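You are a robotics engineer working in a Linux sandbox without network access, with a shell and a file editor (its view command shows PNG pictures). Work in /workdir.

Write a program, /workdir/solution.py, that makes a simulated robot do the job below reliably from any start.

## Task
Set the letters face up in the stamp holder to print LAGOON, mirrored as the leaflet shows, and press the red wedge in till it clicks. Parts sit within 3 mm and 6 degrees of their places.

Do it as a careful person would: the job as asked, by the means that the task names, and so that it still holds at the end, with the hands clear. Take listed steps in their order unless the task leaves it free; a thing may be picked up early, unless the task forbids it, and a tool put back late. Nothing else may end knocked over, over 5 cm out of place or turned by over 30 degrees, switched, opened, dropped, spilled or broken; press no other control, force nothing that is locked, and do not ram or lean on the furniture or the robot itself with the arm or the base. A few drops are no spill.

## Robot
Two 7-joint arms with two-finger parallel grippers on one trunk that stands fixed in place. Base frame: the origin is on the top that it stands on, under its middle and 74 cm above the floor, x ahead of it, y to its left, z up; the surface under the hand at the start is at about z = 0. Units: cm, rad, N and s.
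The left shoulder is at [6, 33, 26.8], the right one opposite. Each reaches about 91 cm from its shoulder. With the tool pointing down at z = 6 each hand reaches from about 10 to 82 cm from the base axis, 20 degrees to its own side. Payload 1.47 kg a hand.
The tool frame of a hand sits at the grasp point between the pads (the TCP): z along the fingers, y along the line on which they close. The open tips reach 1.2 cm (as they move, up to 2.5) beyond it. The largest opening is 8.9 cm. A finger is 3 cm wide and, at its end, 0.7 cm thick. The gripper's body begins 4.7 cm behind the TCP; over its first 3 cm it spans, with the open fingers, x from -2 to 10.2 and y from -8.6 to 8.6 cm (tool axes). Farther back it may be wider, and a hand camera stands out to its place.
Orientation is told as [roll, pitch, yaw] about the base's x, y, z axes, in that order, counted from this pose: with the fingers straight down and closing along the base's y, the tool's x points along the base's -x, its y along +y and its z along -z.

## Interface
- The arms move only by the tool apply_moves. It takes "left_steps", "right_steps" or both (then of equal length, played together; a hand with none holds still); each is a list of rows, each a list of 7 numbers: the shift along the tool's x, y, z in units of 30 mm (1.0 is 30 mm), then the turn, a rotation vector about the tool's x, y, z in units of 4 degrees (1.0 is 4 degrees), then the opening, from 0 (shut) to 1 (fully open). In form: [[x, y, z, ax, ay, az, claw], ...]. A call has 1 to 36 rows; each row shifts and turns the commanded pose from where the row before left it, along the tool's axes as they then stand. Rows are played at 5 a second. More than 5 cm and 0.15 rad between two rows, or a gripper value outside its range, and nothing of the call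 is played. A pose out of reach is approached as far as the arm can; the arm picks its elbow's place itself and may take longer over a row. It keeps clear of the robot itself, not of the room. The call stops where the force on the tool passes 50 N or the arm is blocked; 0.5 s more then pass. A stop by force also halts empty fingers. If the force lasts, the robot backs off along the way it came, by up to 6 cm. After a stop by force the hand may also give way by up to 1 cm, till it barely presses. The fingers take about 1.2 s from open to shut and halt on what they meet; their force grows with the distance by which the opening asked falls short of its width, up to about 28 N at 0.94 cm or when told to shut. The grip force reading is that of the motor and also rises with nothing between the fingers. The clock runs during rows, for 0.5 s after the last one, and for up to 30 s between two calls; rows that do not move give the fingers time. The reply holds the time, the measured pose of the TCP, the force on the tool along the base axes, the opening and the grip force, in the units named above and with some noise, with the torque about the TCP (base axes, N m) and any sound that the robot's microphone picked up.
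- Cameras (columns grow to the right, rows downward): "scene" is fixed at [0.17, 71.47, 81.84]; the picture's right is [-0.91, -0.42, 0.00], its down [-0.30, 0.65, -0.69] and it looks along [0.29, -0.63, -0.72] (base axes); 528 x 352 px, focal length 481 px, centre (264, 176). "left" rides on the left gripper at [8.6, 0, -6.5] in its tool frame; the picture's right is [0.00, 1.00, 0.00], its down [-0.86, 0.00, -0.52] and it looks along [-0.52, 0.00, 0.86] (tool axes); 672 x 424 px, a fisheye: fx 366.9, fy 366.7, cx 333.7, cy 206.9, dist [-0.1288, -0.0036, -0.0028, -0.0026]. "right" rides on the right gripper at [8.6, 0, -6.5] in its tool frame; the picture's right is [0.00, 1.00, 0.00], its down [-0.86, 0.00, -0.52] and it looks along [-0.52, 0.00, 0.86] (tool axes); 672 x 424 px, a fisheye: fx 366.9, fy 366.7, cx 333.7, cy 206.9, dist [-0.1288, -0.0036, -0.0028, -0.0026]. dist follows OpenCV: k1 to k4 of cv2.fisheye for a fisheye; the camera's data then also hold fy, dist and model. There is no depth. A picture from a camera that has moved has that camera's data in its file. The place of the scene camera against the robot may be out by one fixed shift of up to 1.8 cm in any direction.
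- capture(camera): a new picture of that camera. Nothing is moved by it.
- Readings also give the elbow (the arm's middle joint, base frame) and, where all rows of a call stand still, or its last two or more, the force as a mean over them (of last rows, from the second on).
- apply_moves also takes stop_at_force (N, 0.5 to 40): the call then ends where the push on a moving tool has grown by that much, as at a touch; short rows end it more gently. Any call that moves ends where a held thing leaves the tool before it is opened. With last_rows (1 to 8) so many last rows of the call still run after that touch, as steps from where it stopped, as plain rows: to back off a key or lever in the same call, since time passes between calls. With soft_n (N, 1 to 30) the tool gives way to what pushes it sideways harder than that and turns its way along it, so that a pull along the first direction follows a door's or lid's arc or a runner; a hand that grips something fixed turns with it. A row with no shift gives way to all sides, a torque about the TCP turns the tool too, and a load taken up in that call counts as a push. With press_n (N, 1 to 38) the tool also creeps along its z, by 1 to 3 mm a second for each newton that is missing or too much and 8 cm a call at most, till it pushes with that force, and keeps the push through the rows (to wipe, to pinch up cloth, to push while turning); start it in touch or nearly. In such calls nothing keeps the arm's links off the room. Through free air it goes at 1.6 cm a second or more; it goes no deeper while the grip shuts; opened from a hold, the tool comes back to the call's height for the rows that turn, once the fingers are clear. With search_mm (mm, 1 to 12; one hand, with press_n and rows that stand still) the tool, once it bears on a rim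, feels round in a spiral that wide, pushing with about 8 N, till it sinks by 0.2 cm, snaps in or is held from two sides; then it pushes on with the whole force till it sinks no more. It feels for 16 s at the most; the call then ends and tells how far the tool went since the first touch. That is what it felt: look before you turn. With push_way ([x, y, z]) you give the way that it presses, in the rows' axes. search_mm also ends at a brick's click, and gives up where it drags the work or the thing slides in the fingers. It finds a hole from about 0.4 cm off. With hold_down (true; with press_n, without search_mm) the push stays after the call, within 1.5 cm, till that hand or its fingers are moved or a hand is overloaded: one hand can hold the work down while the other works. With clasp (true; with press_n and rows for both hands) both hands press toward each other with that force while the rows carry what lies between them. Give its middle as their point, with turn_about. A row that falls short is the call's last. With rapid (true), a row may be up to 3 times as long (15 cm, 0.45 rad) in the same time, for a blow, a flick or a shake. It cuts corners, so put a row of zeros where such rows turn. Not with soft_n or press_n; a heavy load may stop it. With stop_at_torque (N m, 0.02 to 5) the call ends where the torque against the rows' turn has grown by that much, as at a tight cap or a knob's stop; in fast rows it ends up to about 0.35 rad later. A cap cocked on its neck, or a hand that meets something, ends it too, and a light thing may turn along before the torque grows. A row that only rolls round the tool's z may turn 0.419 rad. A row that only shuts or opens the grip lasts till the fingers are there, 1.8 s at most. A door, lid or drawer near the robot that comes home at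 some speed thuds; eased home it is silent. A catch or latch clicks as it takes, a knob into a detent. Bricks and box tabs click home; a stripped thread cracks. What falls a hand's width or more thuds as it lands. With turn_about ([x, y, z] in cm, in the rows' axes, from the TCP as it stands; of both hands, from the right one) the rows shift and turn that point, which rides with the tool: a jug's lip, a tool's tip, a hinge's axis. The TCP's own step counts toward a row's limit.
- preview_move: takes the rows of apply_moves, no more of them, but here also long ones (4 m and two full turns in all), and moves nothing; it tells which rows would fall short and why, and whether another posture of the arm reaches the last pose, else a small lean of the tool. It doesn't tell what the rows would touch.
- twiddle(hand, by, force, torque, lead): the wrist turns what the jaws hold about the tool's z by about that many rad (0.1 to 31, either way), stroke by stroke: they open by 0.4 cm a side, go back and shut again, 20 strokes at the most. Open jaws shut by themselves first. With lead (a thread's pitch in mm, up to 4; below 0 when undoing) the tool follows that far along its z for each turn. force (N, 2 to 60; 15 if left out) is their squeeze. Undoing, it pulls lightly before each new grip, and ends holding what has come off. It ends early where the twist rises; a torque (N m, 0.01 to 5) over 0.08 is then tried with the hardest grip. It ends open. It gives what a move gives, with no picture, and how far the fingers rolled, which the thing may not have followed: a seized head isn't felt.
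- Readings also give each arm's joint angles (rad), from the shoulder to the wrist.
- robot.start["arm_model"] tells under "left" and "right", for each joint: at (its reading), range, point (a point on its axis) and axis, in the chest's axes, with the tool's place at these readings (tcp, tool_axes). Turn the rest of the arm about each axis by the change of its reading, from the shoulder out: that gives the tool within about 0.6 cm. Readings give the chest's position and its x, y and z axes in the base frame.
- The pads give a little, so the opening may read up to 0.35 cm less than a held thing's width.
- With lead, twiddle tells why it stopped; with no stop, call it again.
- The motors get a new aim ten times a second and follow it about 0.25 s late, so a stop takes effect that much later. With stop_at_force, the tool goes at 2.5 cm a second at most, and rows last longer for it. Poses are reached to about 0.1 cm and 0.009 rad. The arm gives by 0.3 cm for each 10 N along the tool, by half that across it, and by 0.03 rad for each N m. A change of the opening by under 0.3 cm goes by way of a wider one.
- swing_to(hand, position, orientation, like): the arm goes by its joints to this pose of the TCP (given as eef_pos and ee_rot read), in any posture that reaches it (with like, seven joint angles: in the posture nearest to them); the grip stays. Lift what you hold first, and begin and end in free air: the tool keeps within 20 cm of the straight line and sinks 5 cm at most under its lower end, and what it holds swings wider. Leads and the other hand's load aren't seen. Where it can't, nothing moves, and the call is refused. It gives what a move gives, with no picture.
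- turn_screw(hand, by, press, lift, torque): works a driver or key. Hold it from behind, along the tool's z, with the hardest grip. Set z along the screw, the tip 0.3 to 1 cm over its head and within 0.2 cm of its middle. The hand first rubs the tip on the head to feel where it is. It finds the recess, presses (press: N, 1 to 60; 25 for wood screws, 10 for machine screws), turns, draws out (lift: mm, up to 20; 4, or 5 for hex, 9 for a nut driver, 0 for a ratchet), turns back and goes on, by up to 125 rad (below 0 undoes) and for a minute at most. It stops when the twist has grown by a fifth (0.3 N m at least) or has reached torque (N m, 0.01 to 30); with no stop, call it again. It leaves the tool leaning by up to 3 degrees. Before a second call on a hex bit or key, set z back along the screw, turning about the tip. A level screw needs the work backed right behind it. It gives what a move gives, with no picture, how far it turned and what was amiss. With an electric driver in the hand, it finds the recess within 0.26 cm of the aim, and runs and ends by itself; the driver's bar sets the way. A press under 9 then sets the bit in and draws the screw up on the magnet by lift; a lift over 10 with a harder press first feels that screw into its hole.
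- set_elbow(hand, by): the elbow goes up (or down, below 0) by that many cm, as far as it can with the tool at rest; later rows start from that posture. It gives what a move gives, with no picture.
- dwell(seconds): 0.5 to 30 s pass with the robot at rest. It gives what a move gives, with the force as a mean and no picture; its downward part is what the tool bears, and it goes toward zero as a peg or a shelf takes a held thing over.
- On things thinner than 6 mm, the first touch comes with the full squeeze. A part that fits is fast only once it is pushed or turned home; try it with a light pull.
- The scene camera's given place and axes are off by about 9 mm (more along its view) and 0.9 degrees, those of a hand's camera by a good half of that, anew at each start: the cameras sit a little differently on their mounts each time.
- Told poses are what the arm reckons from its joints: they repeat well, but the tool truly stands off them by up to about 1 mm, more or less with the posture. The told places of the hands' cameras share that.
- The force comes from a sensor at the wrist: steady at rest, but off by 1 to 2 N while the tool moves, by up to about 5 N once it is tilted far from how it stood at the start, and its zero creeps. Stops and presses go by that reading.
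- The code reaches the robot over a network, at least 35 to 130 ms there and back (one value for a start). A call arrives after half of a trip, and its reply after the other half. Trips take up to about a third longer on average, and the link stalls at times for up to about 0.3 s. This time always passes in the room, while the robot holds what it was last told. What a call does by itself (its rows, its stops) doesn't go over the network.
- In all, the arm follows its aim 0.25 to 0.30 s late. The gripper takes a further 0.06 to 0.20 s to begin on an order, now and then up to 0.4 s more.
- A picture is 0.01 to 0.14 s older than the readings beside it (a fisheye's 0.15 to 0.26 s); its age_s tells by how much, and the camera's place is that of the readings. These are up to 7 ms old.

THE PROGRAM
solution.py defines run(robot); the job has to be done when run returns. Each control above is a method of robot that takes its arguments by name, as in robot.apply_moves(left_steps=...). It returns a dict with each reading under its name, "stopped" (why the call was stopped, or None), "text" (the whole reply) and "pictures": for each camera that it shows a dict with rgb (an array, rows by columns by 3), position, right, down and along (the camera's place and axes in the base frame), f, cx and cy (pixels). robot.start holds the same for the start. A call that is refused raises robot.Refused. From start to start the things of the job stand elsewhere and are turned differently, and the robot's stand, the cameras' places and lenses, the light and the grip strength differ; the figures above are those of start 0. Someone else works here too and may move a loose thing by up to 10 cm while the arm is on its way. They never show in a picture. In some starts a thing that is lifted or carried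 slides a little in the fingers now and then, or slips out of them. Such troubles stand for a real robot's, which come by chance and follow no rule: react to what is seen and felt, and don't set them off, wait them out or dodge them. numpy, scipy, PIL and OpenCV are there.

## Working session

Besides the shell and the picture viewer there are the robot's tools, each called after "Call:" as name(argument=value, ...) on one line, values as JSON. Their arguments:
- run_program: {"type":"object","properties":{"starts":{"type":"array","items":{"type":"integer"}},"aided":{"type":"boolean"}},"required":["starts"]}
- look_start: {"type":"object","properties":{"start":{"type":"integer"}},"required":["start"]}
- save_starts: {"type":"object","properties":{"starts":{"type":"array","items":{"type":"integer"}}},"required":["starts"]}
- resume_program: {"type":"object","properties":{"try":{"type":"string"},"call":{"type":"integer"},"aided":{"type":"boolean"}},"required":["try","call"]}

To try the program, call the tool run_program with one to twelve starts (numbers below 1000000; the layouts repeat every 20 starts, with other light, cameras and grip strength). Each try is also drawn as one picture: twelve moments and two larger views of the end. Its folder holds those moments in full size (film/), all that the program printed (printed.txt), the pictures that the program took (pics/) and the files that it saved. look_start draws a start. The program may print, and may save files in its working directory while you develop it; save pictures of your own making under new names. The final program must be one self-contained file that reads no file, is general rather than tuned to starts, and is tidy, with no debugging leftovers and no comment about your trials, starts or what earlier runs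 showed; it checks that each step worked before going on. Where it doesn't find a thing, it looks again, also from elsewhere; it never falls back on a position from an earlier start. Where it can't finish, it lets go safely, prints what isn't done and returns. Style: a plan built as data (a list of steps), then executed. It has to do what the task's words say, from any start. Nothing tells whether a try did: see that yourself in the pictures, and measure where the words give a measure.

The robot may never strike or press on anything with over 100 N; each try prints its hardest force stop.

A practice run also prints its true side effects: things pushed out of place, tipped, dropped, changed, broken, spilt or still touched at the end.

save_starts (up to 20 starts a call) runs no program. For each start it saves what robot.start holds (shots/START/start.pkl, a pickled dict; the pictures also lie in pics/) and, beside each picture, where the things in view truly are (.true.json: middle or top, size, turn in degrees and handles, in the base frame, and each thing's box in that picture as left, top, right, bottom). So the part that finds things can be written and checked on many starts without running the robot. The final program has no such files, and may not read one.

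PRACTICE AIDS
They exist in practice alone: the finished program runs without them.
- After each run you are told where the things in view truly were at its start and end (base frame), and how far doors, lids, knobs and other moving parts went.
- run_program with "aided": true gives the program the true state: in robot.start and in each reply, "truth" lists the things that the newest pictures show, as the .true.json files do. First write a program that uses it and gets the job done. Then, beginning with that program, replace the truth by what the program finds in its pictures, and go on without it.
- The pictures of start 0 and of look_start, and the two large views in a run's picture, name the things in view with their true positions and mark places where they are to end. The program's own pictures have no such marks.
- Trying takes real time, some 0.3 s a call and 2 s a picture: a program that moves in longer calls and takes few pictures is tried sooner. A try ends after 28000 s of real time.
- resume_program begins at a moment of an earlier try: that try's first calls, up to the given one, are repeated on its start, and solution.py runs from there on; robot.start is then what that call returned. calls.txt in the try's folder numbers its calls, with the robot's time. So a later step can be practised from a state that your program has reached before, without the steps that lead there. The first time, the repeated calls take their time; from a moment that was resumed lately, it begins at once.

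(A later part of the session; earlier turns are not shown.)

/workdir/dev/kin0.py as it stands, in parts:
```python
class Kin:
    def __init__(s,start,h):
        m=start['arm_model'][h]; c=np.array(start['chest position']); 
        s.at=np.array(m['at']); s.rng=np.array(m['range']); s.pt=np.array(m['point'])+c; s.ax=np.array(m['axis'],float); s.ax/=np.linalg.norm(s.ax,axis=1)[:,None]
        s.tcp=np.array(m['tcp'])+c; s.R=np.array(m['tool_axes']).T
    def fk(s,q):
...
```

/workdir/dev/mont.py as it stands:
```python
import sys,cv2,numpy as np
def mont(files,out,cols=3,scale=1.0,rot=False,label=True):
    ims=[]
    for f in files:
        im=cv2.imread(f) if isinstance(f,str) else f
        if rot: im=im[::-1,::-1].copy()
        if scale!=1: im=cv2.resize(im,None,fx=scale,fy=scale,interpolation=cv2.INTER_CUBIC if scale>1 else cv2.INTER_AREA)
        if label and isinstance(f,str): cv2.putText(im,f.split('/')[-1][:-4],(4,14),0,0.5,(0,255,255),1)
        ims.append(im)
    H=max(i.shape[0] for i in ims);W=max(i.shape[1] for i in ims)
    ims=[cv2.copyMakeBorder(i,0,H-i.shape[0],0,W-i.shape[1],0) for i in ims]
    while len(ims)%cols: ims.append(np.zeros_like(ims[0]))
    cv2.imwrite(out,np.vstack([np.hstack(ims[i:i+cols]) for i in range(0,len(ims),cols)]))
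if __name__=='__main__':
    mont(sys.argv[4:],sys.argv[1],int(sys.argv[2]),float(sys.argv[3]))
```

Call:
run_program(starts=[12], aided=true)

```text
start 12: the program ran to its end; ended at 199 s after 151 calls; force stops 0; side effects: none; picture: runs/008_start12/film.png
truly, at the start (base frame, cm): letter l block middle [19.8, 0.8, 2.4], turned 160.0 degrees; letter a block middle [41.1, -12.3, 2.4], turned -87.0 degrees; letter g block middle [38.4, -4.7, 2.4], turned -68.0 degrees; letter o block middle [44.6, -24.8, 2.4], turned -11.0 degrees; letter o block middle [31.0, -0.2, 2.4], turned 174.0 degrees; letter n block middle [44.4, -19.2, 2.4], turned -157.0 degrees; red locking wedge middle [41.8, -32.8, 2.3], turned -135.0 degrees; letter e block middle [34.3, 9.0, 2.4], turned -90.0 degrees; letter c block middle [28.8, -42.0, 2.4], turned -90.0 degrees; letter m block middle [24.3, 0.5, 2.4], turned -90.0 degrees; letter stamp leaflet middle [57.6, -15.9, 13.3], turned -90.0 degrees; stamp holder middle [31.8, -17.0, 2.6], turned -90.0 degrees; stamp project board middle [31.8, -17.0, 1.0], turned -90.0 degrees
truly, at the end (base frame, cm): letter l block middle [31.8, -23.6, 4.4], turned -90.0 degrees; letter a block middle [37.8, -13.6, 2.4], turned -88.0 degrees; letter g block middle [31.8, -20.3, 4.4], turned -92.0 degrees; letter o block middle [31.8, -17.8, 4.4], turned -92.0 degrees; letter o block middle [31.8, -15.2, 4.4], turned -92.0 degrees; letter n block middle [31.8, -12.7, 4.4], turned -91.0 degrees; red locking wedge middle [31.9, -10.3, 4.3], turned -89.0 degrees; stamp holder middle [31.8, -17.0, 2.6], turned -90.0 degrees; stamp project board middle [31.8, -17.0, 1.0], turned -90.0 degrees; letter m block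 middle [24.3, 0.5, 2.4], turned -90.0 degrees; letter stamp leaflet middle [57.6, -15.9, 13.3], turned -90.0 degrees; letter c block middle [28.8, -42.0, 2.4], turned -90.0 degrees; letter e block middle [34.3, 9.0, 2.4], turned -90.0 degrees; folded teal t-shirt middle [44.5, 75.5, 3.1], turned -89.0 degrees
, -17.8, 4.4], -92.0, 0, [3.2, 5.7]), ('letter o block', [31.8, -15.3, 4.4], -92.0, 0, [3.2, 5.7]), ('letter n block', [31.8, -12.5, 4.4], -90.0, 0, [3.2, 5.7]), ('red locking wedge', [31.8, -10.3, 4.4], -89.0, 0, [3.3, 5.5]), ('stamp holder', [31.8, -17.1, 2.6], -90.0, 0, [1.2, 4.0]), ('stamp project board', [31.8, -17.0, 1.0], -90.0, 0, [0.0, 2.0])]
go [ 31.8  -10.07  11.  ] -180 | 181.1 [31.79, -10.1, 10.95] [0.0, 0.003, -3.138] F [0.2, 0.4, -0.4] gap 0.0 20.9 
go [ 31.8  -10.07   8.63] -180 | 182.1 [31.82, -10.06, 8.65] [0.0, 0.003, -3.14] F [0.0, 0.1, -0.2] gap 0.0 21.3 
press 4 [ 31.8  -10.07   6.83] -180 | 185.2 [31.8, -10.07, 7.86] [0.0, 0.002, -3.14] F [0.0, 0.2, 0.1] gap 0.0 20.4 ['heard: snap', "stopped in row 13 (right hand): the force on the tool changed by as much as was asked; the commanded pose now lies on the row's li"]
[('red locking wedge', [31.8, -10.3, 4.3], -89.0, 0, [3.2, 5.4])]
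press 8 [ 31.8  -10.07   6.83] -180 | 186.8 [31.8, -10.07, 7.86] [0.0, 0.003, -3.138] F [-0.2, 0.2, 0.4] gap 0.0 20.2 ["stopped in row 5 (right hand): the force on the tool changed by as much as was asked; the commanded pose now lies on the row's lin"]
[('red locking wedge', [31.8, -10.3, 4.3], -89.0, 0, [3.2, 5.4])]
press 12 [ 31.8  -10.07   6.83] -180 | 188.9 [31.81, -10.06, 7.86] [0.0, 0.003, -3.138] F [-0.1, -0.1, 0.6] gap 0.0 20.4 ["stopped in row 7 (right hand): the force on the tool changed by as much as was asked; the commanded pose now lies on the row's lin"]
[('red locking wedge', [31.8, -10.3, 4.3], -89.0, 0, [3.2, 5.4])]
press 16 [ 31.8  -10.07   6.83] -180 | 191.3 [31.83, -10.05, 7.86] [0.0, 0.002, -3.138] F [-0.4, -0.1, 0.5] gap 0.0 20.2 ["stopped in row 9 (right hand): the force on the tool changed by as much as was asked; the commanded pose now lies on the row's lin"]
[('red locking wedge', [31.8, -10.3, 4.3], -89.0, 0, [3.2, 5.4])]
press 22 [ 31.8  -10.07   6.83] -180 | 194.4 [31.84, -10.03, 7.86] [0.0, 0.002, -3.138] F [-0.7, -0.2, 0.9] gap 0.0 20.2 ["stopped in row 13 (right hand): the force on the tool changed by as much as was asked; the commanded pose now lies on the row's li"]
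[('red locking wedge', [31.9, -10.3, 4.3], -89.0, 0, [3.2, 5.4])]
press 30 [ 31.8  -10.07   6.83] -180 | 197.6 [31.86, -9.98, 7.83] [0.0, 0.002, -3.14] F [-6.8, -6.7, 24.2] gap 0.0 20.0 
[('red locking wedge', [31.9, -10.2, 4.3], -89.0, 0, [3.2, 5.4])]
go [ 31.8 -17.   14. ] -180 | 199.3 [31.8, -16.98, 13.99] [0.002, 0.002, -3.14] F [0.2, 0.6, -0.4] gap 8.87 0.0
```

```bash
cd /workdir; grep -E "^(==|shut|hover|down|slide|open|press|\[|   nom|swing)|stopped|reach" $(ls -d runs/*/ | tail -1)printed.txt | sed "s/('stamp holder.*\])\]//; s/the force on the tool changed.*//; s/letter //g; s/ block//g; s/, 0, \[3.2, 5.7\]//g" | cut -c1-260 | head -52
```

```text
== l -20.0 -270
shut [19.8   0.8   4.82] -20 | 17.6 [19.78, 0.77, 4.83] [0.002, -0.004, -0.346] F [-0.2, 0.4, 0.1] gap 2.79 26.3 
hover [ 31.8  -23.34   8.12] -270 | 25.7 [31.78, -23.35, 8.13] [-0.002, 0.0, 1.571] F [-0.1, 0.3, -0.3] gap 2.79 25.7 
down [ 31.8  -23.34   6.52] -270 | 28.4 [31.83, -23.34, 6.82] [0.0, 0.0, 1.571] F [-0.2, 0.6, -0.1] gap 2.79 25.7 ["stopped in row 11 (right hand): 
slide [ 31.83 -24.14   6.92] -270 | 31.4 [31.78, -23.67, 6.93] [-0.002, 0.0, 1.571] F [-0.2, 1.0, -0.9] gap 2.79 25.7 ["stopped in row 8 (right hand): 
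   nominal y -23.69
open [ 31.78 -23.67   6.93] -270 | 32.8 [31.78, -23.67, 6.93] [0.0, 0.0, 1.571] F [0.1, 0.4, -0.5] gap 3.69 0.0 
[('l', [31.8, -23.7, 4.4], -90.0), 
== a -87.0 -90
shut [ 41.1  -12.3    4.82] -87 | 43.0 [41.09, -12.31, 4.83] [0.002, 0.0, -1.518] F [-0.1, 0.5, -0.3] gap 2.79 25.4 
hover [ 31.8  -21.39   8.12] -90 | 46.8 [31.73, -21.42, 13.86] [-0.005, -0.002, -1.571] F [-0.2, 0.4, -1.7] gap 0.0 21.1 ['stopped in row 1 (right hand): the held thing left the tool; the commanded pose is now the measured one']
down [ 31.8  -21.39   6.52] -90 | 56.6 [31.77, -21.43, 7.84] [-0.002, -0.001, -1.571] F [-0.3, 0.6, 0.1] gap 0.0 21.2 ["stopped in row 7 (right hand): 
slide [ 31.77 -22.23   7.94] -90 | 59.4 [31.81, -21.66, 8.04] [-0.002, 0.0, -1.571] F [-0.4, 0.8, 0.7] gap 0.0 19.4 ["stopped in row 7 (right hand): 
   nominal y -21.74
open [ 31.81 -21.66   8.04] -90 | 61.0 [31.8, -21.66, 7.96] [-0.002, 0.0, -1.571] F [-0.2, 0.5, -0.3] gap 3.69 0.1 
[('l', [31.8, -23.6, 4.4], -90.0), 
== g -248.0 -270
shut [38.4  -4.7   4.82] -248 | 71.4 [38.37, -4.68, 4.78] [0.0, 0.002, 1.951] F [-0.4, 0.2, -0.4] gap 2.79 26.2 
hover [ 31.8  -19.14   8.12] -270 | 76.7 [31.84, -19.04, 8.15] [0.0, -0.003, 1.571] F [-0.4, 0.7, -0.1] gap 2.79 26.2 
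down [ 31.8  -19.14   6.52] -270 | 79.7 [31.87, -19.02, 6.79] [0.0, -0.003, 1.571] F [-0.4, 0.6, -0.1] gap 2.79 25.2 ["stopped in row 11 (right hand): 
slide [ 31.87 -19.82   6.89] -270 | 84.0 [31.77, -19.96, 6.81] [0.0, -0.003, 1.571] F [-0.4, 0.5, -0.5] gap 2.79 26.1 
   nominal y -19.49
open [ 31.87 -19.82   6.89] -270 | 85.5 [31.78, -19.96, 6.82] [0.0, -0.003, 1.571] F [-0.3, 0.4, -0.3] gap 3.69 0.1 
[('l', [31.8, -23.6, 4.4], -90.0), ('g', [31.8, -20.0, 4.4], -90.0), 
== o -11.0 -90
shut [ 44.6  -24.8    4.82] -11 | 97.8 [44.62, -24.82, 4.82] [0.0, 0.003, -0.194] F [-0.4, 0.8, -0.3] gap 2.79 25.6 
hover [ 31.8  -16.64   8.12] -90 | 103.8 [31.75, -16.64, 8.11] [0.002, 0.002, -1.567] F [-0.1, 0.3, -0.8] gap 2.79 26.0 
down [ 31.8  -16.64   6.52] -90 | 106.2 [31.78, -16.62, 7.2] [0.002, 0.002, -1.567] F [-0.2, 0.1, 0.4] gap 2.79 25.5 ["stopped in row 9 (right hand): 
slide [ 31.78 -17.42   7.3 ] -90 | 109.8 [31.79, -17.4, 7.31] [0.004, 0.002, -1.567] F [0.6, 1.1, -0.3] gap 2.79 25.2 
   nominal y -16.99
open [ 31.78 -17.42   7.3 ] -90 | 111.2 [31.79, -17.4, 7.31] [0.004, 0.002, -1.567] F [-0.1, 0.6, -0.2] gap 3.69 0.0 
[('l', [31.8, -23.6, 4.4], -90.0), ('g', [31.8, -20.1, 4.4], -89.0), ('o', [31.8, -17.4, 4.4], -90.0), 
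== o -6.0 -270
shut [31.   -0.2   4.82] -6 | 119.4 [30.99, -0.17, 4.81] [-0.002, 0.0, -0.103] F [-0.3, 0.2, -0.4] gap 2.79 25.7 
hover [ 31.8  -14.04   8.12] -270 | 128.2 [31.78, -14.05, 8.09] [0.0, 0.0, 1.567] F [0.0, 0.3, -0.4] gap 2.79 26.5 
down [ 31.8  -14.04   6.52] -270 | 131.0 [31.8, -14.05, 6.8] [0.0, 0.0, 1.567] F [-0.4, 0.2, 0.1] gap 2.79 26.0 ["stopped in row 11 (right hand): 
slide [ 31.8  -14.85   6.9 ] -270 | 134.5 [31.84, -14.78, 6.96] [0.0, 0.0, 1.567] F [0.2, 0.4, -0.5] gap 2.79 25.5 
   nominal y -14.389999999999999
open [ 31.8  -14.85   6.9 ] -270 | 135.8 [31.84, -14.78, 6.96] [0.0, 0.0, 1.567] F [0.3, 0.4, -0.4] gap 3.69 0.0 
[('l', [31.8, -23.6, 4.4], -90.0), ('g', [31.8, -20.1, 4.4], -89.0), ('o', [31.8, -17.6, 4.4], -90.0), ('o', [31.8, -14.8, 4.4], -90.0), 
== n -157.0 -90
shut [ 44.4  -19.2    4.82] -157 | 145.2 [44.39, -19.15, 4.82] [-0.002, 0.0, -2.737] F [-0.4, 0.5, 0.1] gap 2.79 26.0 
hover [ 31.8  -11.74   8.12] -90 | 150.3 [31.79, -11.76, 8.13] [0.0, 0.0, -1.571] F [0.0, 0.3, -0.6] gap 2.79 25.9 
down [ 31.8  -11.74   6.52] -90 | 152.8 [31.82, -11.72, 7.02] [0.0, 0.0, -1.571] F [-0.2, 0.4, -0.2] gap 2.79 26.3 ["stopped in row 9 (right hand): 
slide [ 31.82 -12.52   7.12] -90 | 156.4 [31.79, -12.51, 7.11] [0.0, 0.0, -1.572] F [0.6, 0.4, -0.2] gap 2.79 26.0 
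   nominal y -12.09
open [ 31.82 -12.52   7.12] -90 | 157.6 [31.79, -12.51, 7.11] [0.0, 0.0, -1.571] F [0.2, 0.4, -0.2] gap 3.69 0.0 
[('l', [31.8, -23.6, 4.4], -90.0), ('g', [31.8, -20.3, 4.4], -92.0), ('o', [31.8, -17.8, 4.4], -92.0), ('o', [31.8, -15.3, 4.4], -92.0), ('n', [31.8, -12.5, 4.4], -90.0), 
== red locking wedge -315.0 -270
shut [ 41.8  -32.8    4.82] -315 | 168.5 [41.79, -32.8, 4.83] [0.002, 0.0, 0.787] F [0.2, 0.1, 0.1] gap 2.79 25.6 
hover [ 31.8  -10.26   8.12] -270 | 173.4 [31.79, -10.23, 8.1] [-0.002, 0.004, 1.569] F [-0.2, 0.3, -0.4] gap 2.79 25.9 
down [ 31.8  -10.26   6.52] -270 | 175.0 [31.85, -10.17, 7.89] [-0.002, 0.004, 1.569] F [0.1, 0.4, 0.8] gap 2.79 26.0 ["stopped in row 5 (right hand): 
```

```bash
cd /workdir; P=runs/008_start12/pics; ls $P/*right.png | wc -l; F=($(ls $P/*right.png)); python3 dev/mont.py m.png 3 1.0 ${F[1]} ${F[2]} ${F[3]} ${F[5]} ${F[18]} ${F[19]} ${F[23]} ${F[28]} ${F[33]} ${F[34]} ${F[35]} ${F[42]}
```

```text
43
```

View /workdir/m.png

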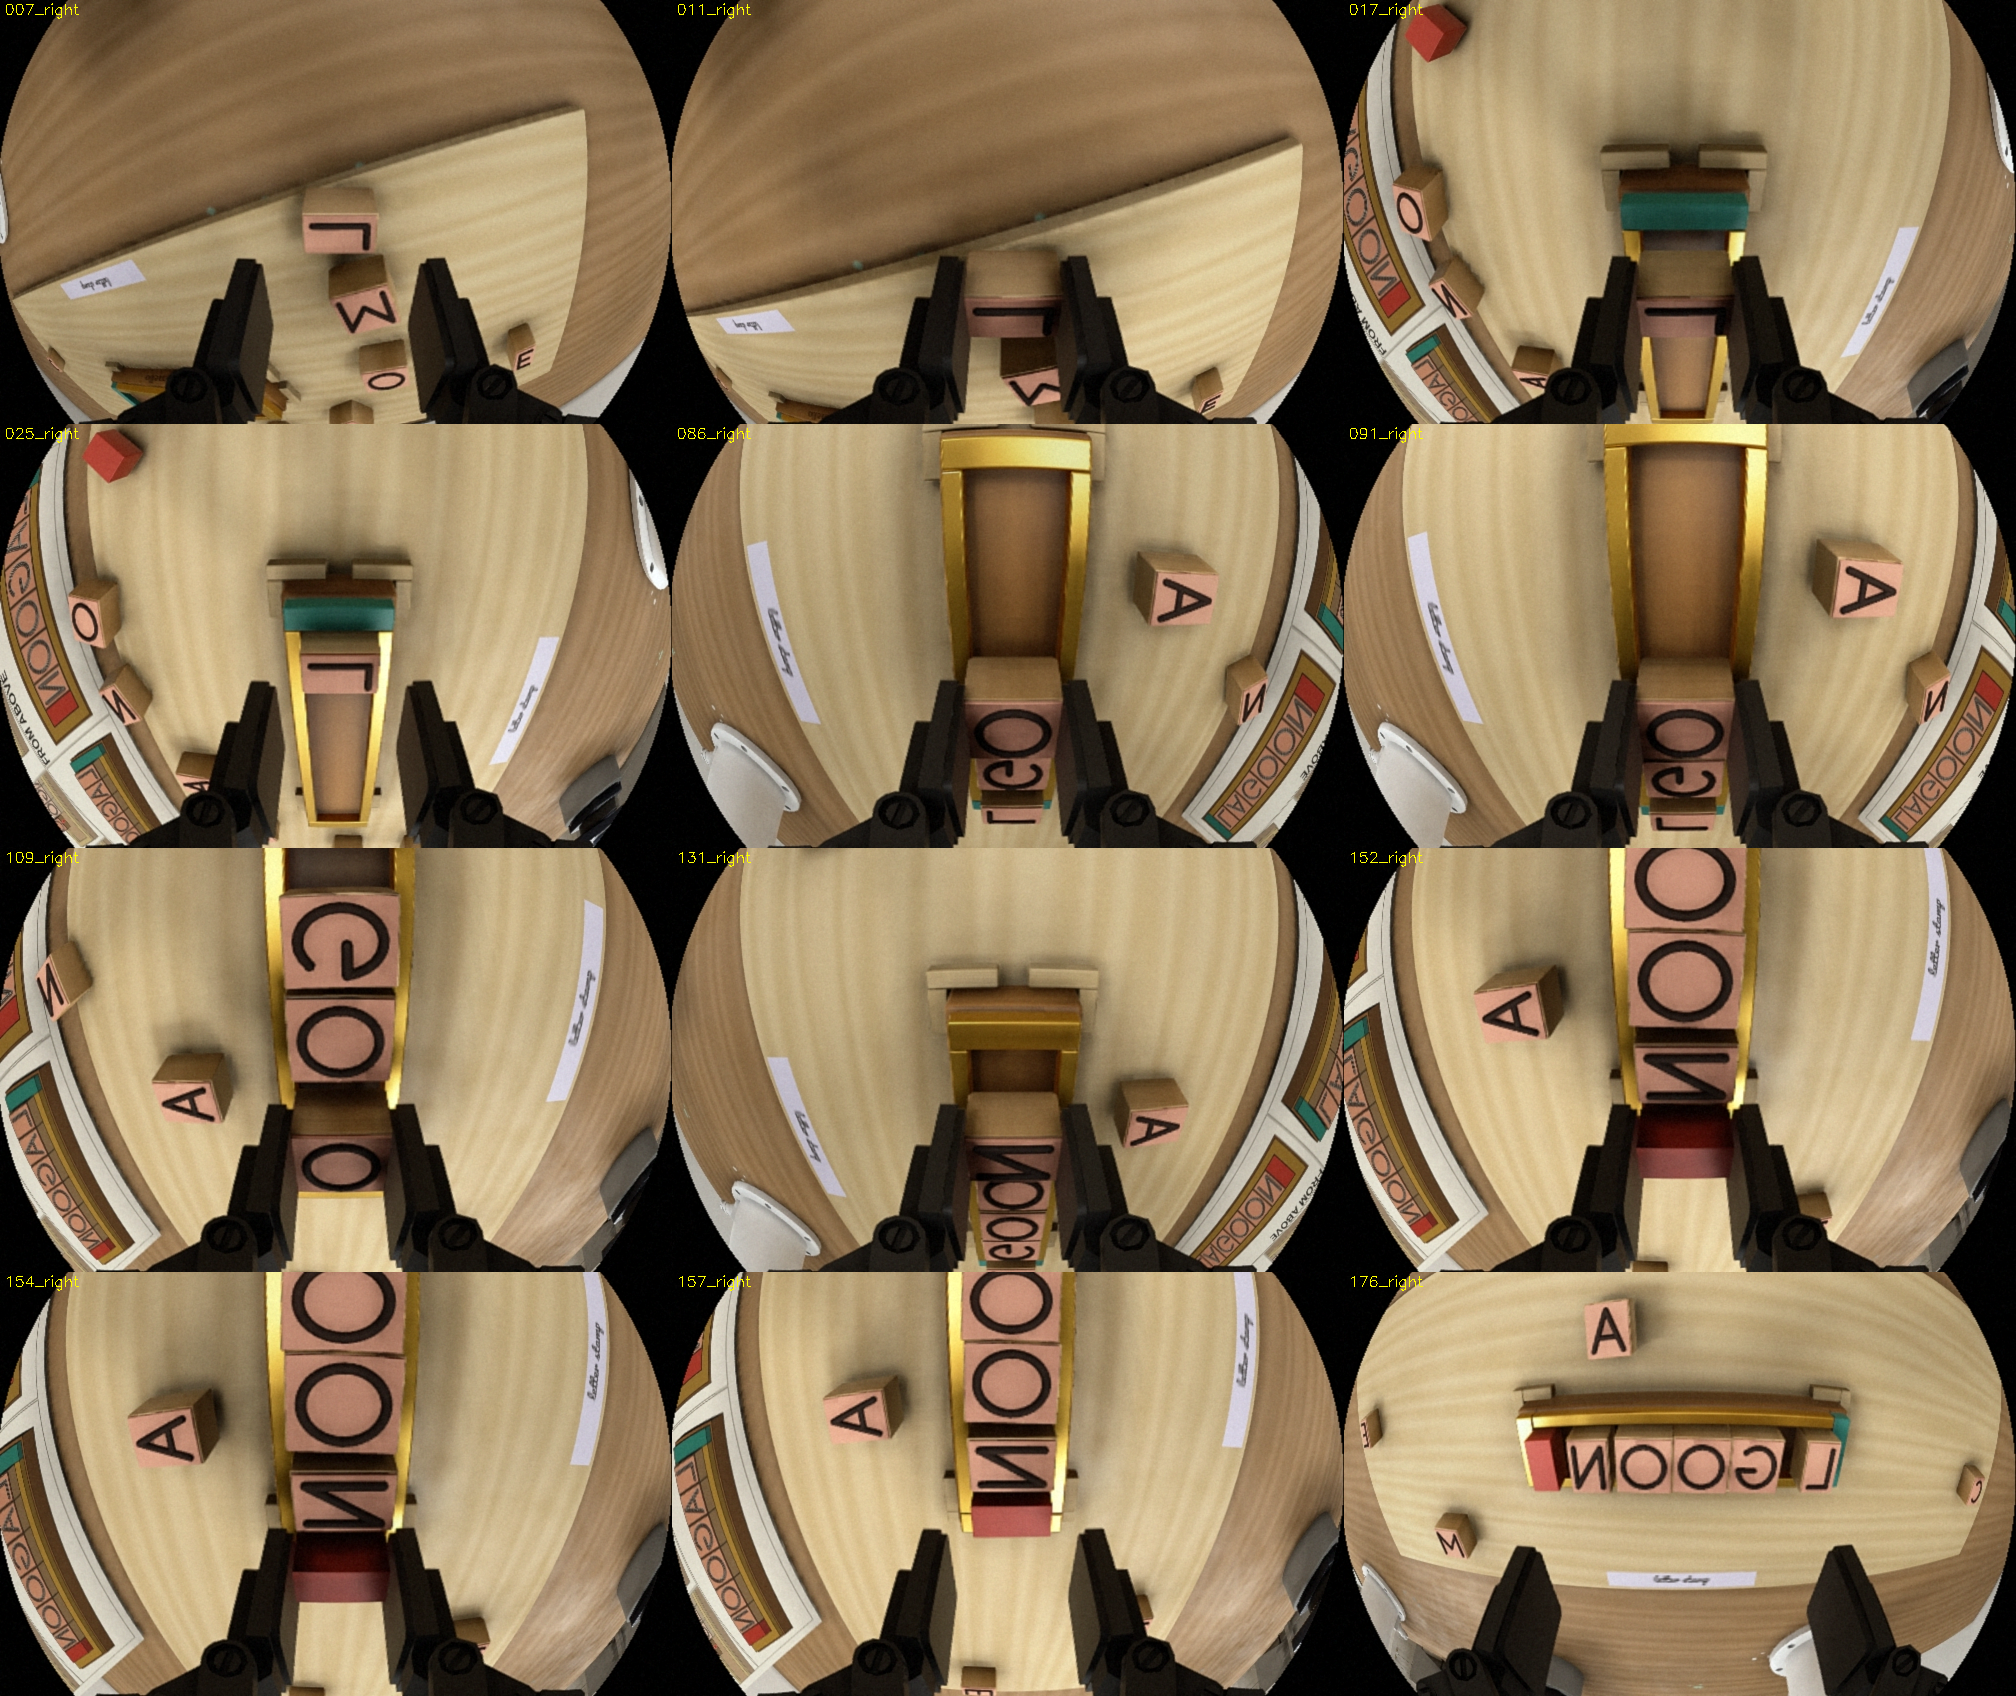

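```bash
cd /workdir; mkdir -p src; cat > src/p1_base.py <<'EOF'
"""Sets LAGOON in the stamp holder and locks the line with the red wedge.

Lengths are in cm and angles in rad unless a name says otherwise. A pose is a 4 x 4 matrix in the base frame.
A piece's own axes: x along the line of type (towards the teal stop once it is set), y up the letter, z out of its face.
"""
import itertools
from dataclasses import dataclass, field

import cv2
import numpy as np
from scipy.optimize import least_squares
from scipy.spatial.transform import Rotation

# ------------------------------------------------------------------ the kit

WORD = "LAGOON"
WEDGE = "wedge"
LETTER_WIDTHS = {"L": 1.8, "A": 2.1, "G": 2.4, "O": 2.6, "N": 2.0, "C": 2.2, "E": 1.6, "M": 2.7}
LETTER_DEPTH = 2.8
BODY_HEIGHT = 2.4
WEDGE_SIZE = np.array([1.4, 2.8, 2.2])
WEDGE_CHAMFER = 0.25

BOARD_SIZE = np.array([62.0, 26.0, 1.2])
HOLDER_OUTSIDE = np.array([8.55, 2.05])
CHANNEL = np.array([7.585, 1.485])
CHANNEL_FLOOR = 3.2
RAIL_TOP = 4.0
LEAFLET_SIZE = np.array([42.0, 19.3, 26.5])

# ------------------------------------------------------------------ geometry

X, Y, Z = np.eye(3)
DOWN = np.diag([-1.0, 1.0, -1.0])
CORNERS = np.array(list(itertools.product((-1.0, 1.0), repeat=3)))


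class Trouble(Exception):
    """A step did not work; the text says why."""


def unit(v):
    return v / (np.linalg.norm(v, axis=-1, keepdims=True) + 1e-12)


def turn(vector):
    return Rotation.from_rotvec(vector).as_matrix()


def turn_vector(matrix):
    return Rotation.from_matrix(matrix).as_rotvec()


def frame(position=(0, 0, 0), axes=np.eye(3)):
    position, axes = np.asarray(position, float), np.asarray(axes, float)
    pose = np.zeros(np.broadcast_shapes(position.shape[:-1], axes.shape[:-2]) + (4, 4))
    pose[..., :3, :3], pose[..., :3, 3], pose[..., 3, 3] = axes, position, 1.0
    return pose


def flat(x, y, yaw, z=0.0):
    return frame((x, y, z), turn(yaw * Z))


def inverse(pose):
    return np.linalg.inv(pose)


def carry(pose, points):
    """Points given in a pose's axes, told in its parent's."""
    return np.asarray(points, float) @ np.swapaxes(pose[..., :3, :3], -1, -2) + pose[..., None, :3, 3]


def spot(pose, point):
    return pose[:3, :3] @ np.asarray(point, float) + pose[:3, 3]


def shifted(pose, by):
    return frame(by) @ pose


def nudged(pose, change):
    """A pose shifted and turned in its own axes by six numbers."""
    change = np.asarray(change, float)
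    return pose @ frame(change[..., :3], turn(change[..., 3:6]))


def heading(pose):
    return np.arctan2(pose[1, 0], pose[0, 0])


def wrapped(angle, period=2 * np.pi):
    return (angle + period / 2) % period - period / 2


def tool_axes(yaw, lean=0.0):
    """Fingers down, turned about the vertical, then leant about their closing line (above 0 lifts the camera)."""
    return turn(yaw * Z) @ DOWN @ turn(lean * Y)


def grid(*axes):
    return np.array(list(itertools.product(*axes)), float)


@dataclass
class Box:
    pose: np.ndarray
    size: np.ndarray

    @property
    def centre(self):
        return self.pose[:3, 3]

    def corners(self):
        return carry(self.pose, CORNERS * self.size / 2)

    def distance(self, points):
        out = np.abs((points - self.centre) @ self.pose[:3, :3]) - self.size / 2
        return np.linalg.norm(np.maximum(out, 0), axis=-1) + np.minimum(out.max(-1), 0)

    def hides(self, eye, points):
        """Whether the box lies between the eye and each point."""
        start = (eye - self.centre) @ self.pose[:3, :3]
        way = (points - eye) @ self.pose[:3, :3] + 1e-9
        a, b = (-self.size / 2 - start) / way, (self.size / 2 - start) / way
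        enter, leave = np.minimum(a, b).max(-1), np.maximum(a, b).min(-1)
        return (enter < leave) & (enter < 0.995) & (leave > 0)


def span(low, high, pose=np.eye(4)):
    low, high = np.array(low, float), np.array(high, float)
    return Box(pose @ frame((low + high) / 2), np.abs(high - low))

EOF
cat > src/p2_arm.py <<'EOF'

# ------------------------------------------------------------------ the robot's shape

FULL_GAP = 8.88
CAMERA_IN_TOOL = frame((8.6, 0, -6.5), np.array([[0, 1, 0], [-0.856, 0, -0.517], [-0.517, 0, 0.856]]).T)
STAND = [span((-7, -4.5, 0), (8, 4.5, 11)), span((-3.5, -3, 0), (3, 3, 110))]


def tip_reach(gap):
    """How far the finger tips stand beyond the TCP; the fingers ride on links 5.5 cm long."""
    return np.sqrt(5.5 ** 2 - (gap / 2 - 0.89) ** 2) - 3.0


def finger_boxes(gap, pose=np.eye(4)):
    tip, inner = tip_reach(gap), gap / 2
    return [span((-x, side * inner, tip - top), (x, side * (inner + thick), tip - low), pose)
            for side in (-1, 1) for x, thick, low, top in ((1.5, 0.7, 0, 2.2), (1.5, 1.4, 2.0, 5.4), (1.8, 4.1, 5.0, 9.0))]


def hand_balls(gap):
    """The hand as balls (x, y, z, radius) in the tool's axes; the first group is the lower part of the fingers."""
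    tip, inner = tip_reach(gap), gap / 2
    across = np.linspace(-1.3, 1.3, 7)
    fingers = [(x, side * (inner + out), tip - up, 0.2) for side in (-1, 1) for x in across
               for out, up in ((0.2, 0.2), (0.5, 0.2), (0.2, 0.9), (0.5, 0.9), (0.2, 1.6), (1.2, 2.2), (1.2, 3.4))]
    body = [(x, side * (inner + out), tip - up, 1.0) for side in (-1, 1) for x in (-0.9, 0.9)
            for out, up in ((0.9, 4.6), (2.2, 5.8), (3.2, 6.4), (3.0, 8.0))]
    body += [(0, y, -6.8, 2.1) for y in (-2.5, 0, 2.5)]
    body += [(0, y, z, 3.7) for y in (-1.6, 1.6) for z in (-10, -13)]
    body += [(x, y, z, 1.0) for x, z in ((9.2, -5.7), (7.8, -5.9), (9.4, -7.6)) for y in (-1.2, 1.2)]
    body += [(7.4, 0, -9, 1.6), (5.6, 0, -11.5, 1.6)]
    body += [(0, 0, z, 4.6) for z in (-16, -19.5, -23, -26)]
    return np.array(fingers), np.array(body)


class Chain:
    """One arm's kinematics, for many postures at a time."""

    def __init__(self, start, hand):
        model = start["arm_model"][hand]
        chest = frame(start["chest position"], np.array(start["chest axes"]).T)
        self.at, self.range = np.array(model["at"]), np.array(model["range"])
        self.points = carry(chest, model["point"])
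        self.axes = unit(np.array(model["axis"]) @ chest[:3, :3].T)
        self.tool = chest @ frame(model["tcp"], np.array(model["tool_axes"]).T)
        self.shoulder = self.points[0]
        self.sense = np.sign(self.axes[0, 2])

    def forward(self, q):
        """The tool's pose, and a point on each joint's axis with that axis."""
        q = np.atleast_2d(q)
        link, points, axes = np.tile(np.eye(4), (len(q), 1, 1)), [], []
        for point, axis, angle in zip(self.points, self.axes, (q - self.at).T):
            points.append(link[:, :3, :3] @ point + link[:, :3, 3])
            axes.append(link[:, :3, :3] @ axis)
            joint = turn(angle[:, None] * axis)
            link = link @ frame(point - joint @ point, joint)
        return link @ self.tool, np.stack(points, 1), np.stack(axes, 1)

    def solve(self, poses):
        """Postures with the elbow up, in the arm's own upright plane, and whether each is of use."""
        poses = np.reshape(poses, (-1, 4, 4))
        wrist = poses[:, :3, 3] - 12 * poses[:, :3, 2] - self.shoulder
        bearing = np.arctan2(wrist[:, 1], wrist[:, 0])
        yaw = np.arctan2(-poses[:, 0, 1], poses[:, 1, 1])
        q = np.tile([0, -0.2, 0, 2.2, 0, 1.1, 0], (len(poses), 1))
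        q[:, 0], q[:, 6] = self.sense * bearing, self.sense * wrapped(bearing - yaw + np.pi)
        free = [0, 1, 3, 4, 5, 6]
        for _ in range(24):
            tool, points, axes = self.forward(q)
            miss = np.c_[(poses - tool)[:, :3, 3] / 30, turn_vector(poses[:, :3, :3] @ tool[:, :3, :3].swapaxes(1, 2))]
            if np.abs(miss).max() < 1e-4:
                break
            effect = np.concatenate([np.cross(axes, tool[:, None, :3, 3] - points) / 30, axes], 2)[:, free]
            step = np.linalg.solve(effect @ effect.swapaxes(1, 2) + 1e-4 * np.eye(6), effect @ miss[..., None])[..., 0]
            q[:, free] += step / np.maximum(1, np.abs(step).max(1, keepdims=True) / 0.4)
        q[:, [0, 4, 6]] = wrapped(q[:, [0, 4, 6]])
        spare = np.minimum(q - self.range[:, 0], self.range[:, 1] - q)
        usable = (spare > [0.1, 0.1, 0, 0.04, 0.2, 0.2, 0.08]).all(1) & (q[:, 3] > 0.6) & (q[:, 5] > 0.2)
        return q, usable & (np.abs(miss).max(1) < 2e-3)

    def balls(self, q):
        """The tool's pose and the links as balls: those about the shoulder, and those from the elbow on."""
        tool, points, axes = self.forward(q)
        shoulder, upper, elbow, wrist = (points[:, i] for i in (1, 2, 3, 5))
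        forearm = unit(wrist - elbow)
        bend = wrist - axes[:, 4] * np.sum((wrist - elbow) * axes[:, 4], 1, keepdims=True)
        near = [(shoulder * [1, 1, t], 5.2) for t in (0.05, 0.2, 0.35, 0.5, 0.65, 0.8)]
        near += [(shoulder + axes[:, 1] * side, 5.6) for side in (-6, 0, 6)]
        near += [(shoulder + (upper - shoulder) * t, 6.0) for t in (0.3, 0.55, 0.8)]
        far = [(elbow + axes[:, 3] * side, 5.5) for side in (-5, 0, 5)]
        far += [(bend + (wrist - bend) * t, 5.0) for t in (0.1, 0.3, 0.5, 0.7)]
        far += [(wrist + axes[:, 5] * side - forearm * back, 4.6) for side in (-3, 3) for back in (0, 5)]
        return tool, *(np.stack([np.c_[c, np.full(len(c), r)] for c, r in group], 1) for group in (near, far))


def place_balls(poses, balls):
    centres = carry(poses, balls[:, :3])
    return np.concatenate([centres, np.broadcast_to(balls[:, 3:], centres.shape[:-1] + (1,))], -1)


def room_to_boxes(balls, boxes):
    room = np.full(balls.shape[:-2], np.inf)
    for box in boxes:
        room = np.minimum(room, (box.distance(balls[..., :3]) - balls[..., 3]).min(-1))
    return room


def room_to_balls(a, b):
    apart = np.linalg.norm(a[..., :, None, :3] - b[..., None, :, :3], axis=-1)
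    return (apart - a[..., :, None, 3] - b[..., None, :, 3]).min((-1, -2))

EOF
cat > dev/t4.py <<'EOF'
import sys,pickle; sys.path.insert(0,'dev')
from mont import mont
exec(open('src/p1_base.py').read()+open('src/p2_arm.py').read())
ims=[]
for s in (1,5,8,10,4,17):
    d=pickle.load(open(f'shots/{s}/start.pkl','rb')); c=d['pictures']['scene']; im=cv2.resize(c['rgb'][:,:,::-1],None,fx=1.8,fy=1.8)
    M=np.array([c['right'],c['down'],c['along']]).T
    def pr(P):
        q=(P-c['position'])@M; return (q[...,:2]/q[...,2:]*c['f']+[c['cx'],c['cy']])*1.8,q[...,2]
    for h in ('left','right'):
        K=Chain(d,h); tool,near,far=K.balls(np.array(d[h+'_joint angles'])); f,b=hand_balls(8.88)
        for ball in np.vstack([near[0],far[0],place_balls(tool,b)[0]]):
            uv,z=pr(ball[:3])
            if z>15: cv2.circle(im,tuple(uv.astype(int)),int(ball[3]/z*c['f']*1.8),(255,0,0),1)
    for b in STAND:
        C=b.corners(); C[:,2]=np.minimum(C[:,2],45); uv,z=pr(C)
        for i in range(8):
            for k in (1,2,4):
                if i&k==0: cv2.line(im,tuple(uv[i].astype(int)),tuple(uv[i|k].astype(int)),(0,255,0),1)
    ims.append(im)
mont(ims,'m.png',2)
import time; t=time.time()
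K=Chain(d,'right')
for lean in (0,-20,-30):
  for off in (0,45):
    P=np.array([frame((6+r,-33,4.6),tool_axes(np.pi+np.radians(off),np.radians(lean))) for r in np.arange(6,76,1.)])
    q,ok=K.solve(P); print(lean,off,np.arange(6,76)[ok][[0,-1]],ok.sum())
print(time.time()-t)
EOF
python3 dev/t4.py
```

```text
0 0 [23 72] 50
0 45 [23 72] 50
-20 0 [13 63] 51
-20 45 [15 65] 51
-30 0 [ 9 58] 50
-30 45 [11 62] 52
0.09514021873474121
```

View /workdir/m.png

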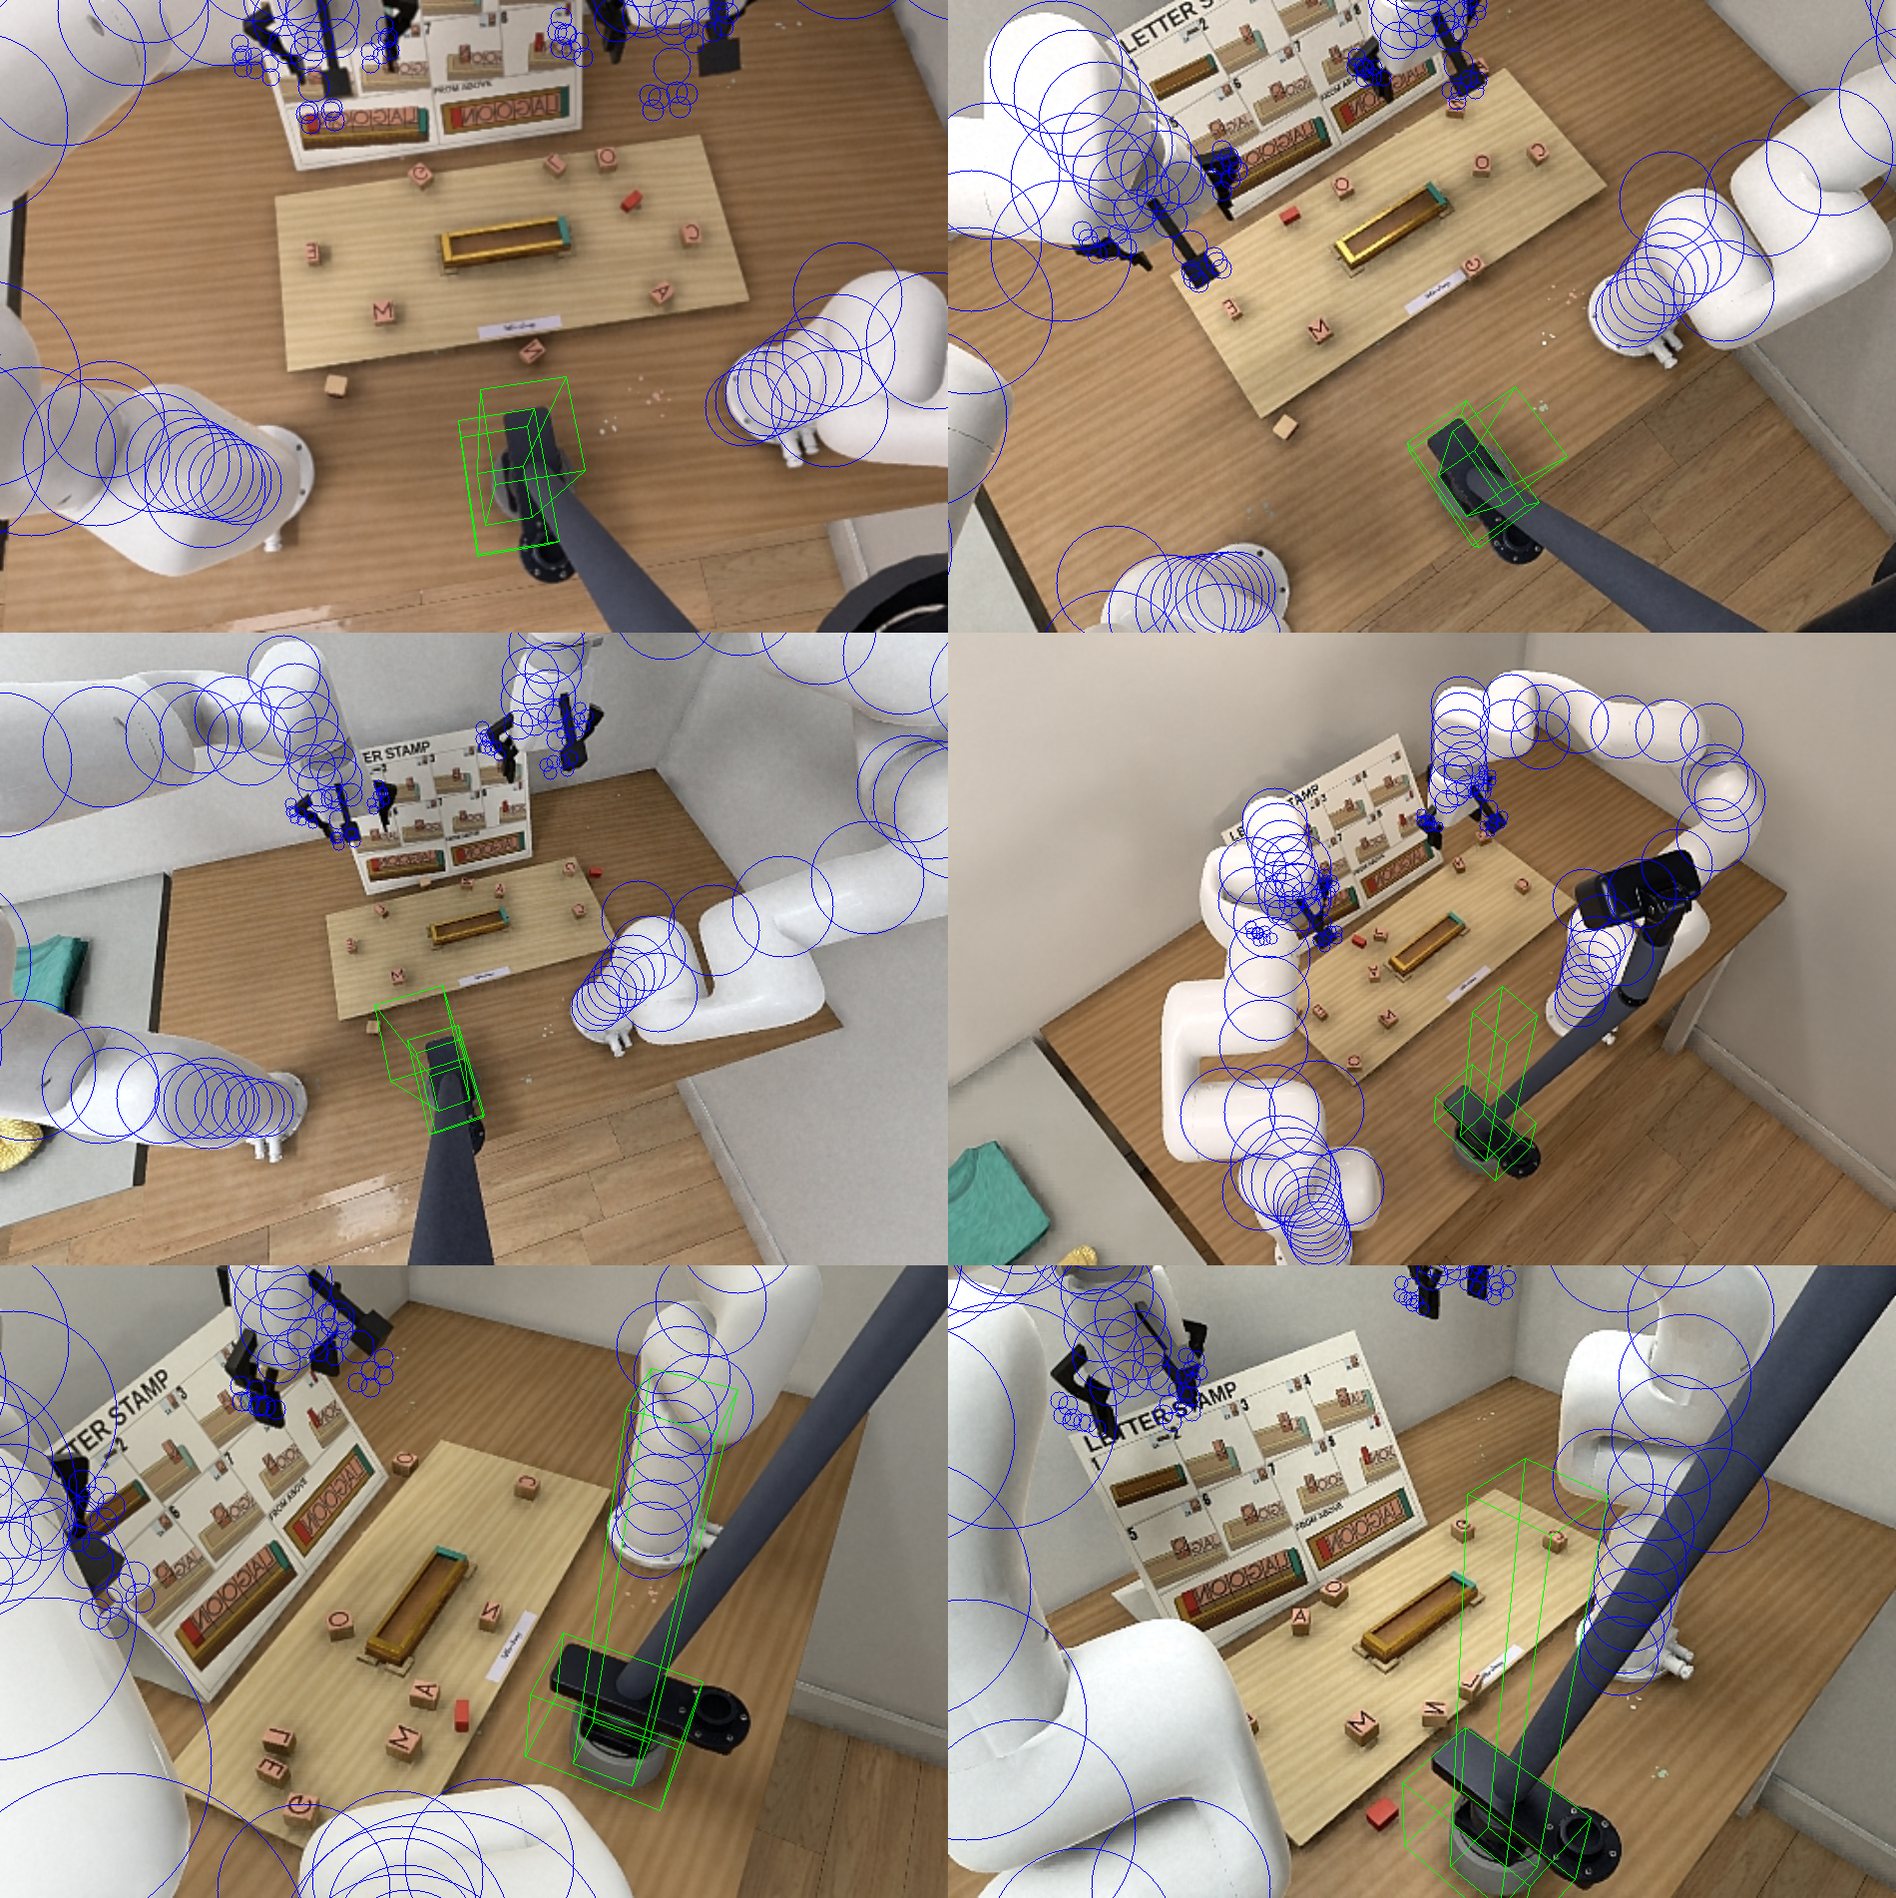

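```bash
cd /workdir; cat > dev/t5.py <<'EOF'
import sys,pickle; sys.path.insert(0,'dev')
exec(open('src/p1_base.py').read()+open('src/p2_arm.py').read())
np.set_printoptions(precision=3,suppress=True,linewidth=200)
for s in range(0,20,3):
    d=pickle.load(open(f'shots/{s}/start.pkl','rb'))
    for h in ('right',):
        c=d['pictures'][h]; C=frame(c['position'],np.array([c['right'],c['down'],c['along']]).T)
        T=frame(d[h+'_eef_pos'],Rotation.from_euler('xyz',d[h+'_ee_rot']).as_matrix()@DOWN)
        M=inverse(T)@C; K=Chain(d,h)
        print(s,M[:3,3],M[:3,2],c['f'],c['cx'],c['cy'],K.shoulder,(K.forward(np.array(d[h+'_joint angles']))[0][0]-T)[:3,3])
for z in (3.6,4.8,6.8,10):
  P=np.array([frame((6+r,-33,z),tool_axes(np.pi,0)) for r in np.arange(14,26,2.)])
  q,ok=K.solve(P); print(z,q[:,3],q[:,5],ok)
# pole axis from two scene pictures
def ray(s,u,v):
    c=pickle.load(open(f'shots/{s}/start.pkl','rb'))['pictures']['scene']; M=np.array([c['right'],c['down'],c['along']]).T
    return c['position'],M@[(u/1.8-c['cx'])/c['f'],(v/1.8-c['cy'])/c['f'],1]
for s,pts in ((4,[(632,1690-1268),(915,20),(560,1650-1268),(745,1730-1268)]),(17,[(1500-950,1775-1268),(1880-950,20)]),(10,[(1490-950,1115-634),(1635-950,1000-634)])):
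    for u,v in pts:
        p,r=ray(s,u,v); print(s,p-r*p[1]/r[1])
EOF
python3 dev/t5.py
```

```text
0 [ 8.633  0.114 -6.563] [-0.518  0.002  0.856] 366.9 333.7 206.9 [  6.01 -32.99  26.79] [-0.009  0.022  0.025]
3 [ 8.9    0.158 -6.48 ] [-0.517 -0.002  0.856] 366.9 333.7 206.9 [  6.023 -32.998  26.81 ] [0.018 0.011 0.028]
6 [ 8.51   0.003 -6.58 ] [-0.519  0.001  0.855] 366.9 333.7 206.9 [  6.01 -33.    26.79] [0.031 0.061 0.018]
9 [ 8.697 -0.133 -6.577] [-0.517 -0.     0.856] 366.9 333.7 206.9 [  6.003 -32.998  26.8  ] [ 0.027 -0.012 -0.026]
12 [ 8.79 -0.05 -6.61] [-0.517  0.     0.856] 366.9 333.7 206.9 [  6.01 -32.99  26.81] [-0.015  0.027 -0.017]
15 [ 8.51  0.06 -6.55] [-0.518 -0.001  0.855] 366.9 333.7 206.9 [  6.003 -32.978  26.8  ] [ 0.008 -0.044 -0.041]
18 [ 8.78  0.03 -6.61] [-0.517 -0.002  0.856] 366.9 333.7 206.9 [  6.   -32.99  26.81] [-0.049  0.014 -0.037]
3.6 [3.424 3.336 3.261 3.191 3.123 3.055] [1.013 0.728 0.586 0.506 0.458 0.43 ] [False False False False False  True]
4.8 [3.405 3.325 3.253 3.184 3.117 3.05 ] [1.121 0.842 0.689 0.596 0.538 0.502] [False False False False  True  True]
6.8 [3.361 3.294 3.229 3.165 3.1   3.036] [1.236 0.994 0.838 0.734 0.664 0.616] [False False False False  True  True]
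10 [3.274 3.225 3.172 3.115 3.057 2.997] [1.35  1.166 1.025 0.92  0.842 0.784] [False False False  True  True  True]
4 [-0.785  0.    11.989]
4 [-12.065   0.     56.171]
4 [ 6.958  0.    14.115]
4 [-11.906   0.     12.057]
17 [ 0.61   0.    15.244]
17 [-14.645   0.     61.338]
10 [ 0.184  0.    10.467]
10 [-16.099   0.     68.77 ]
```

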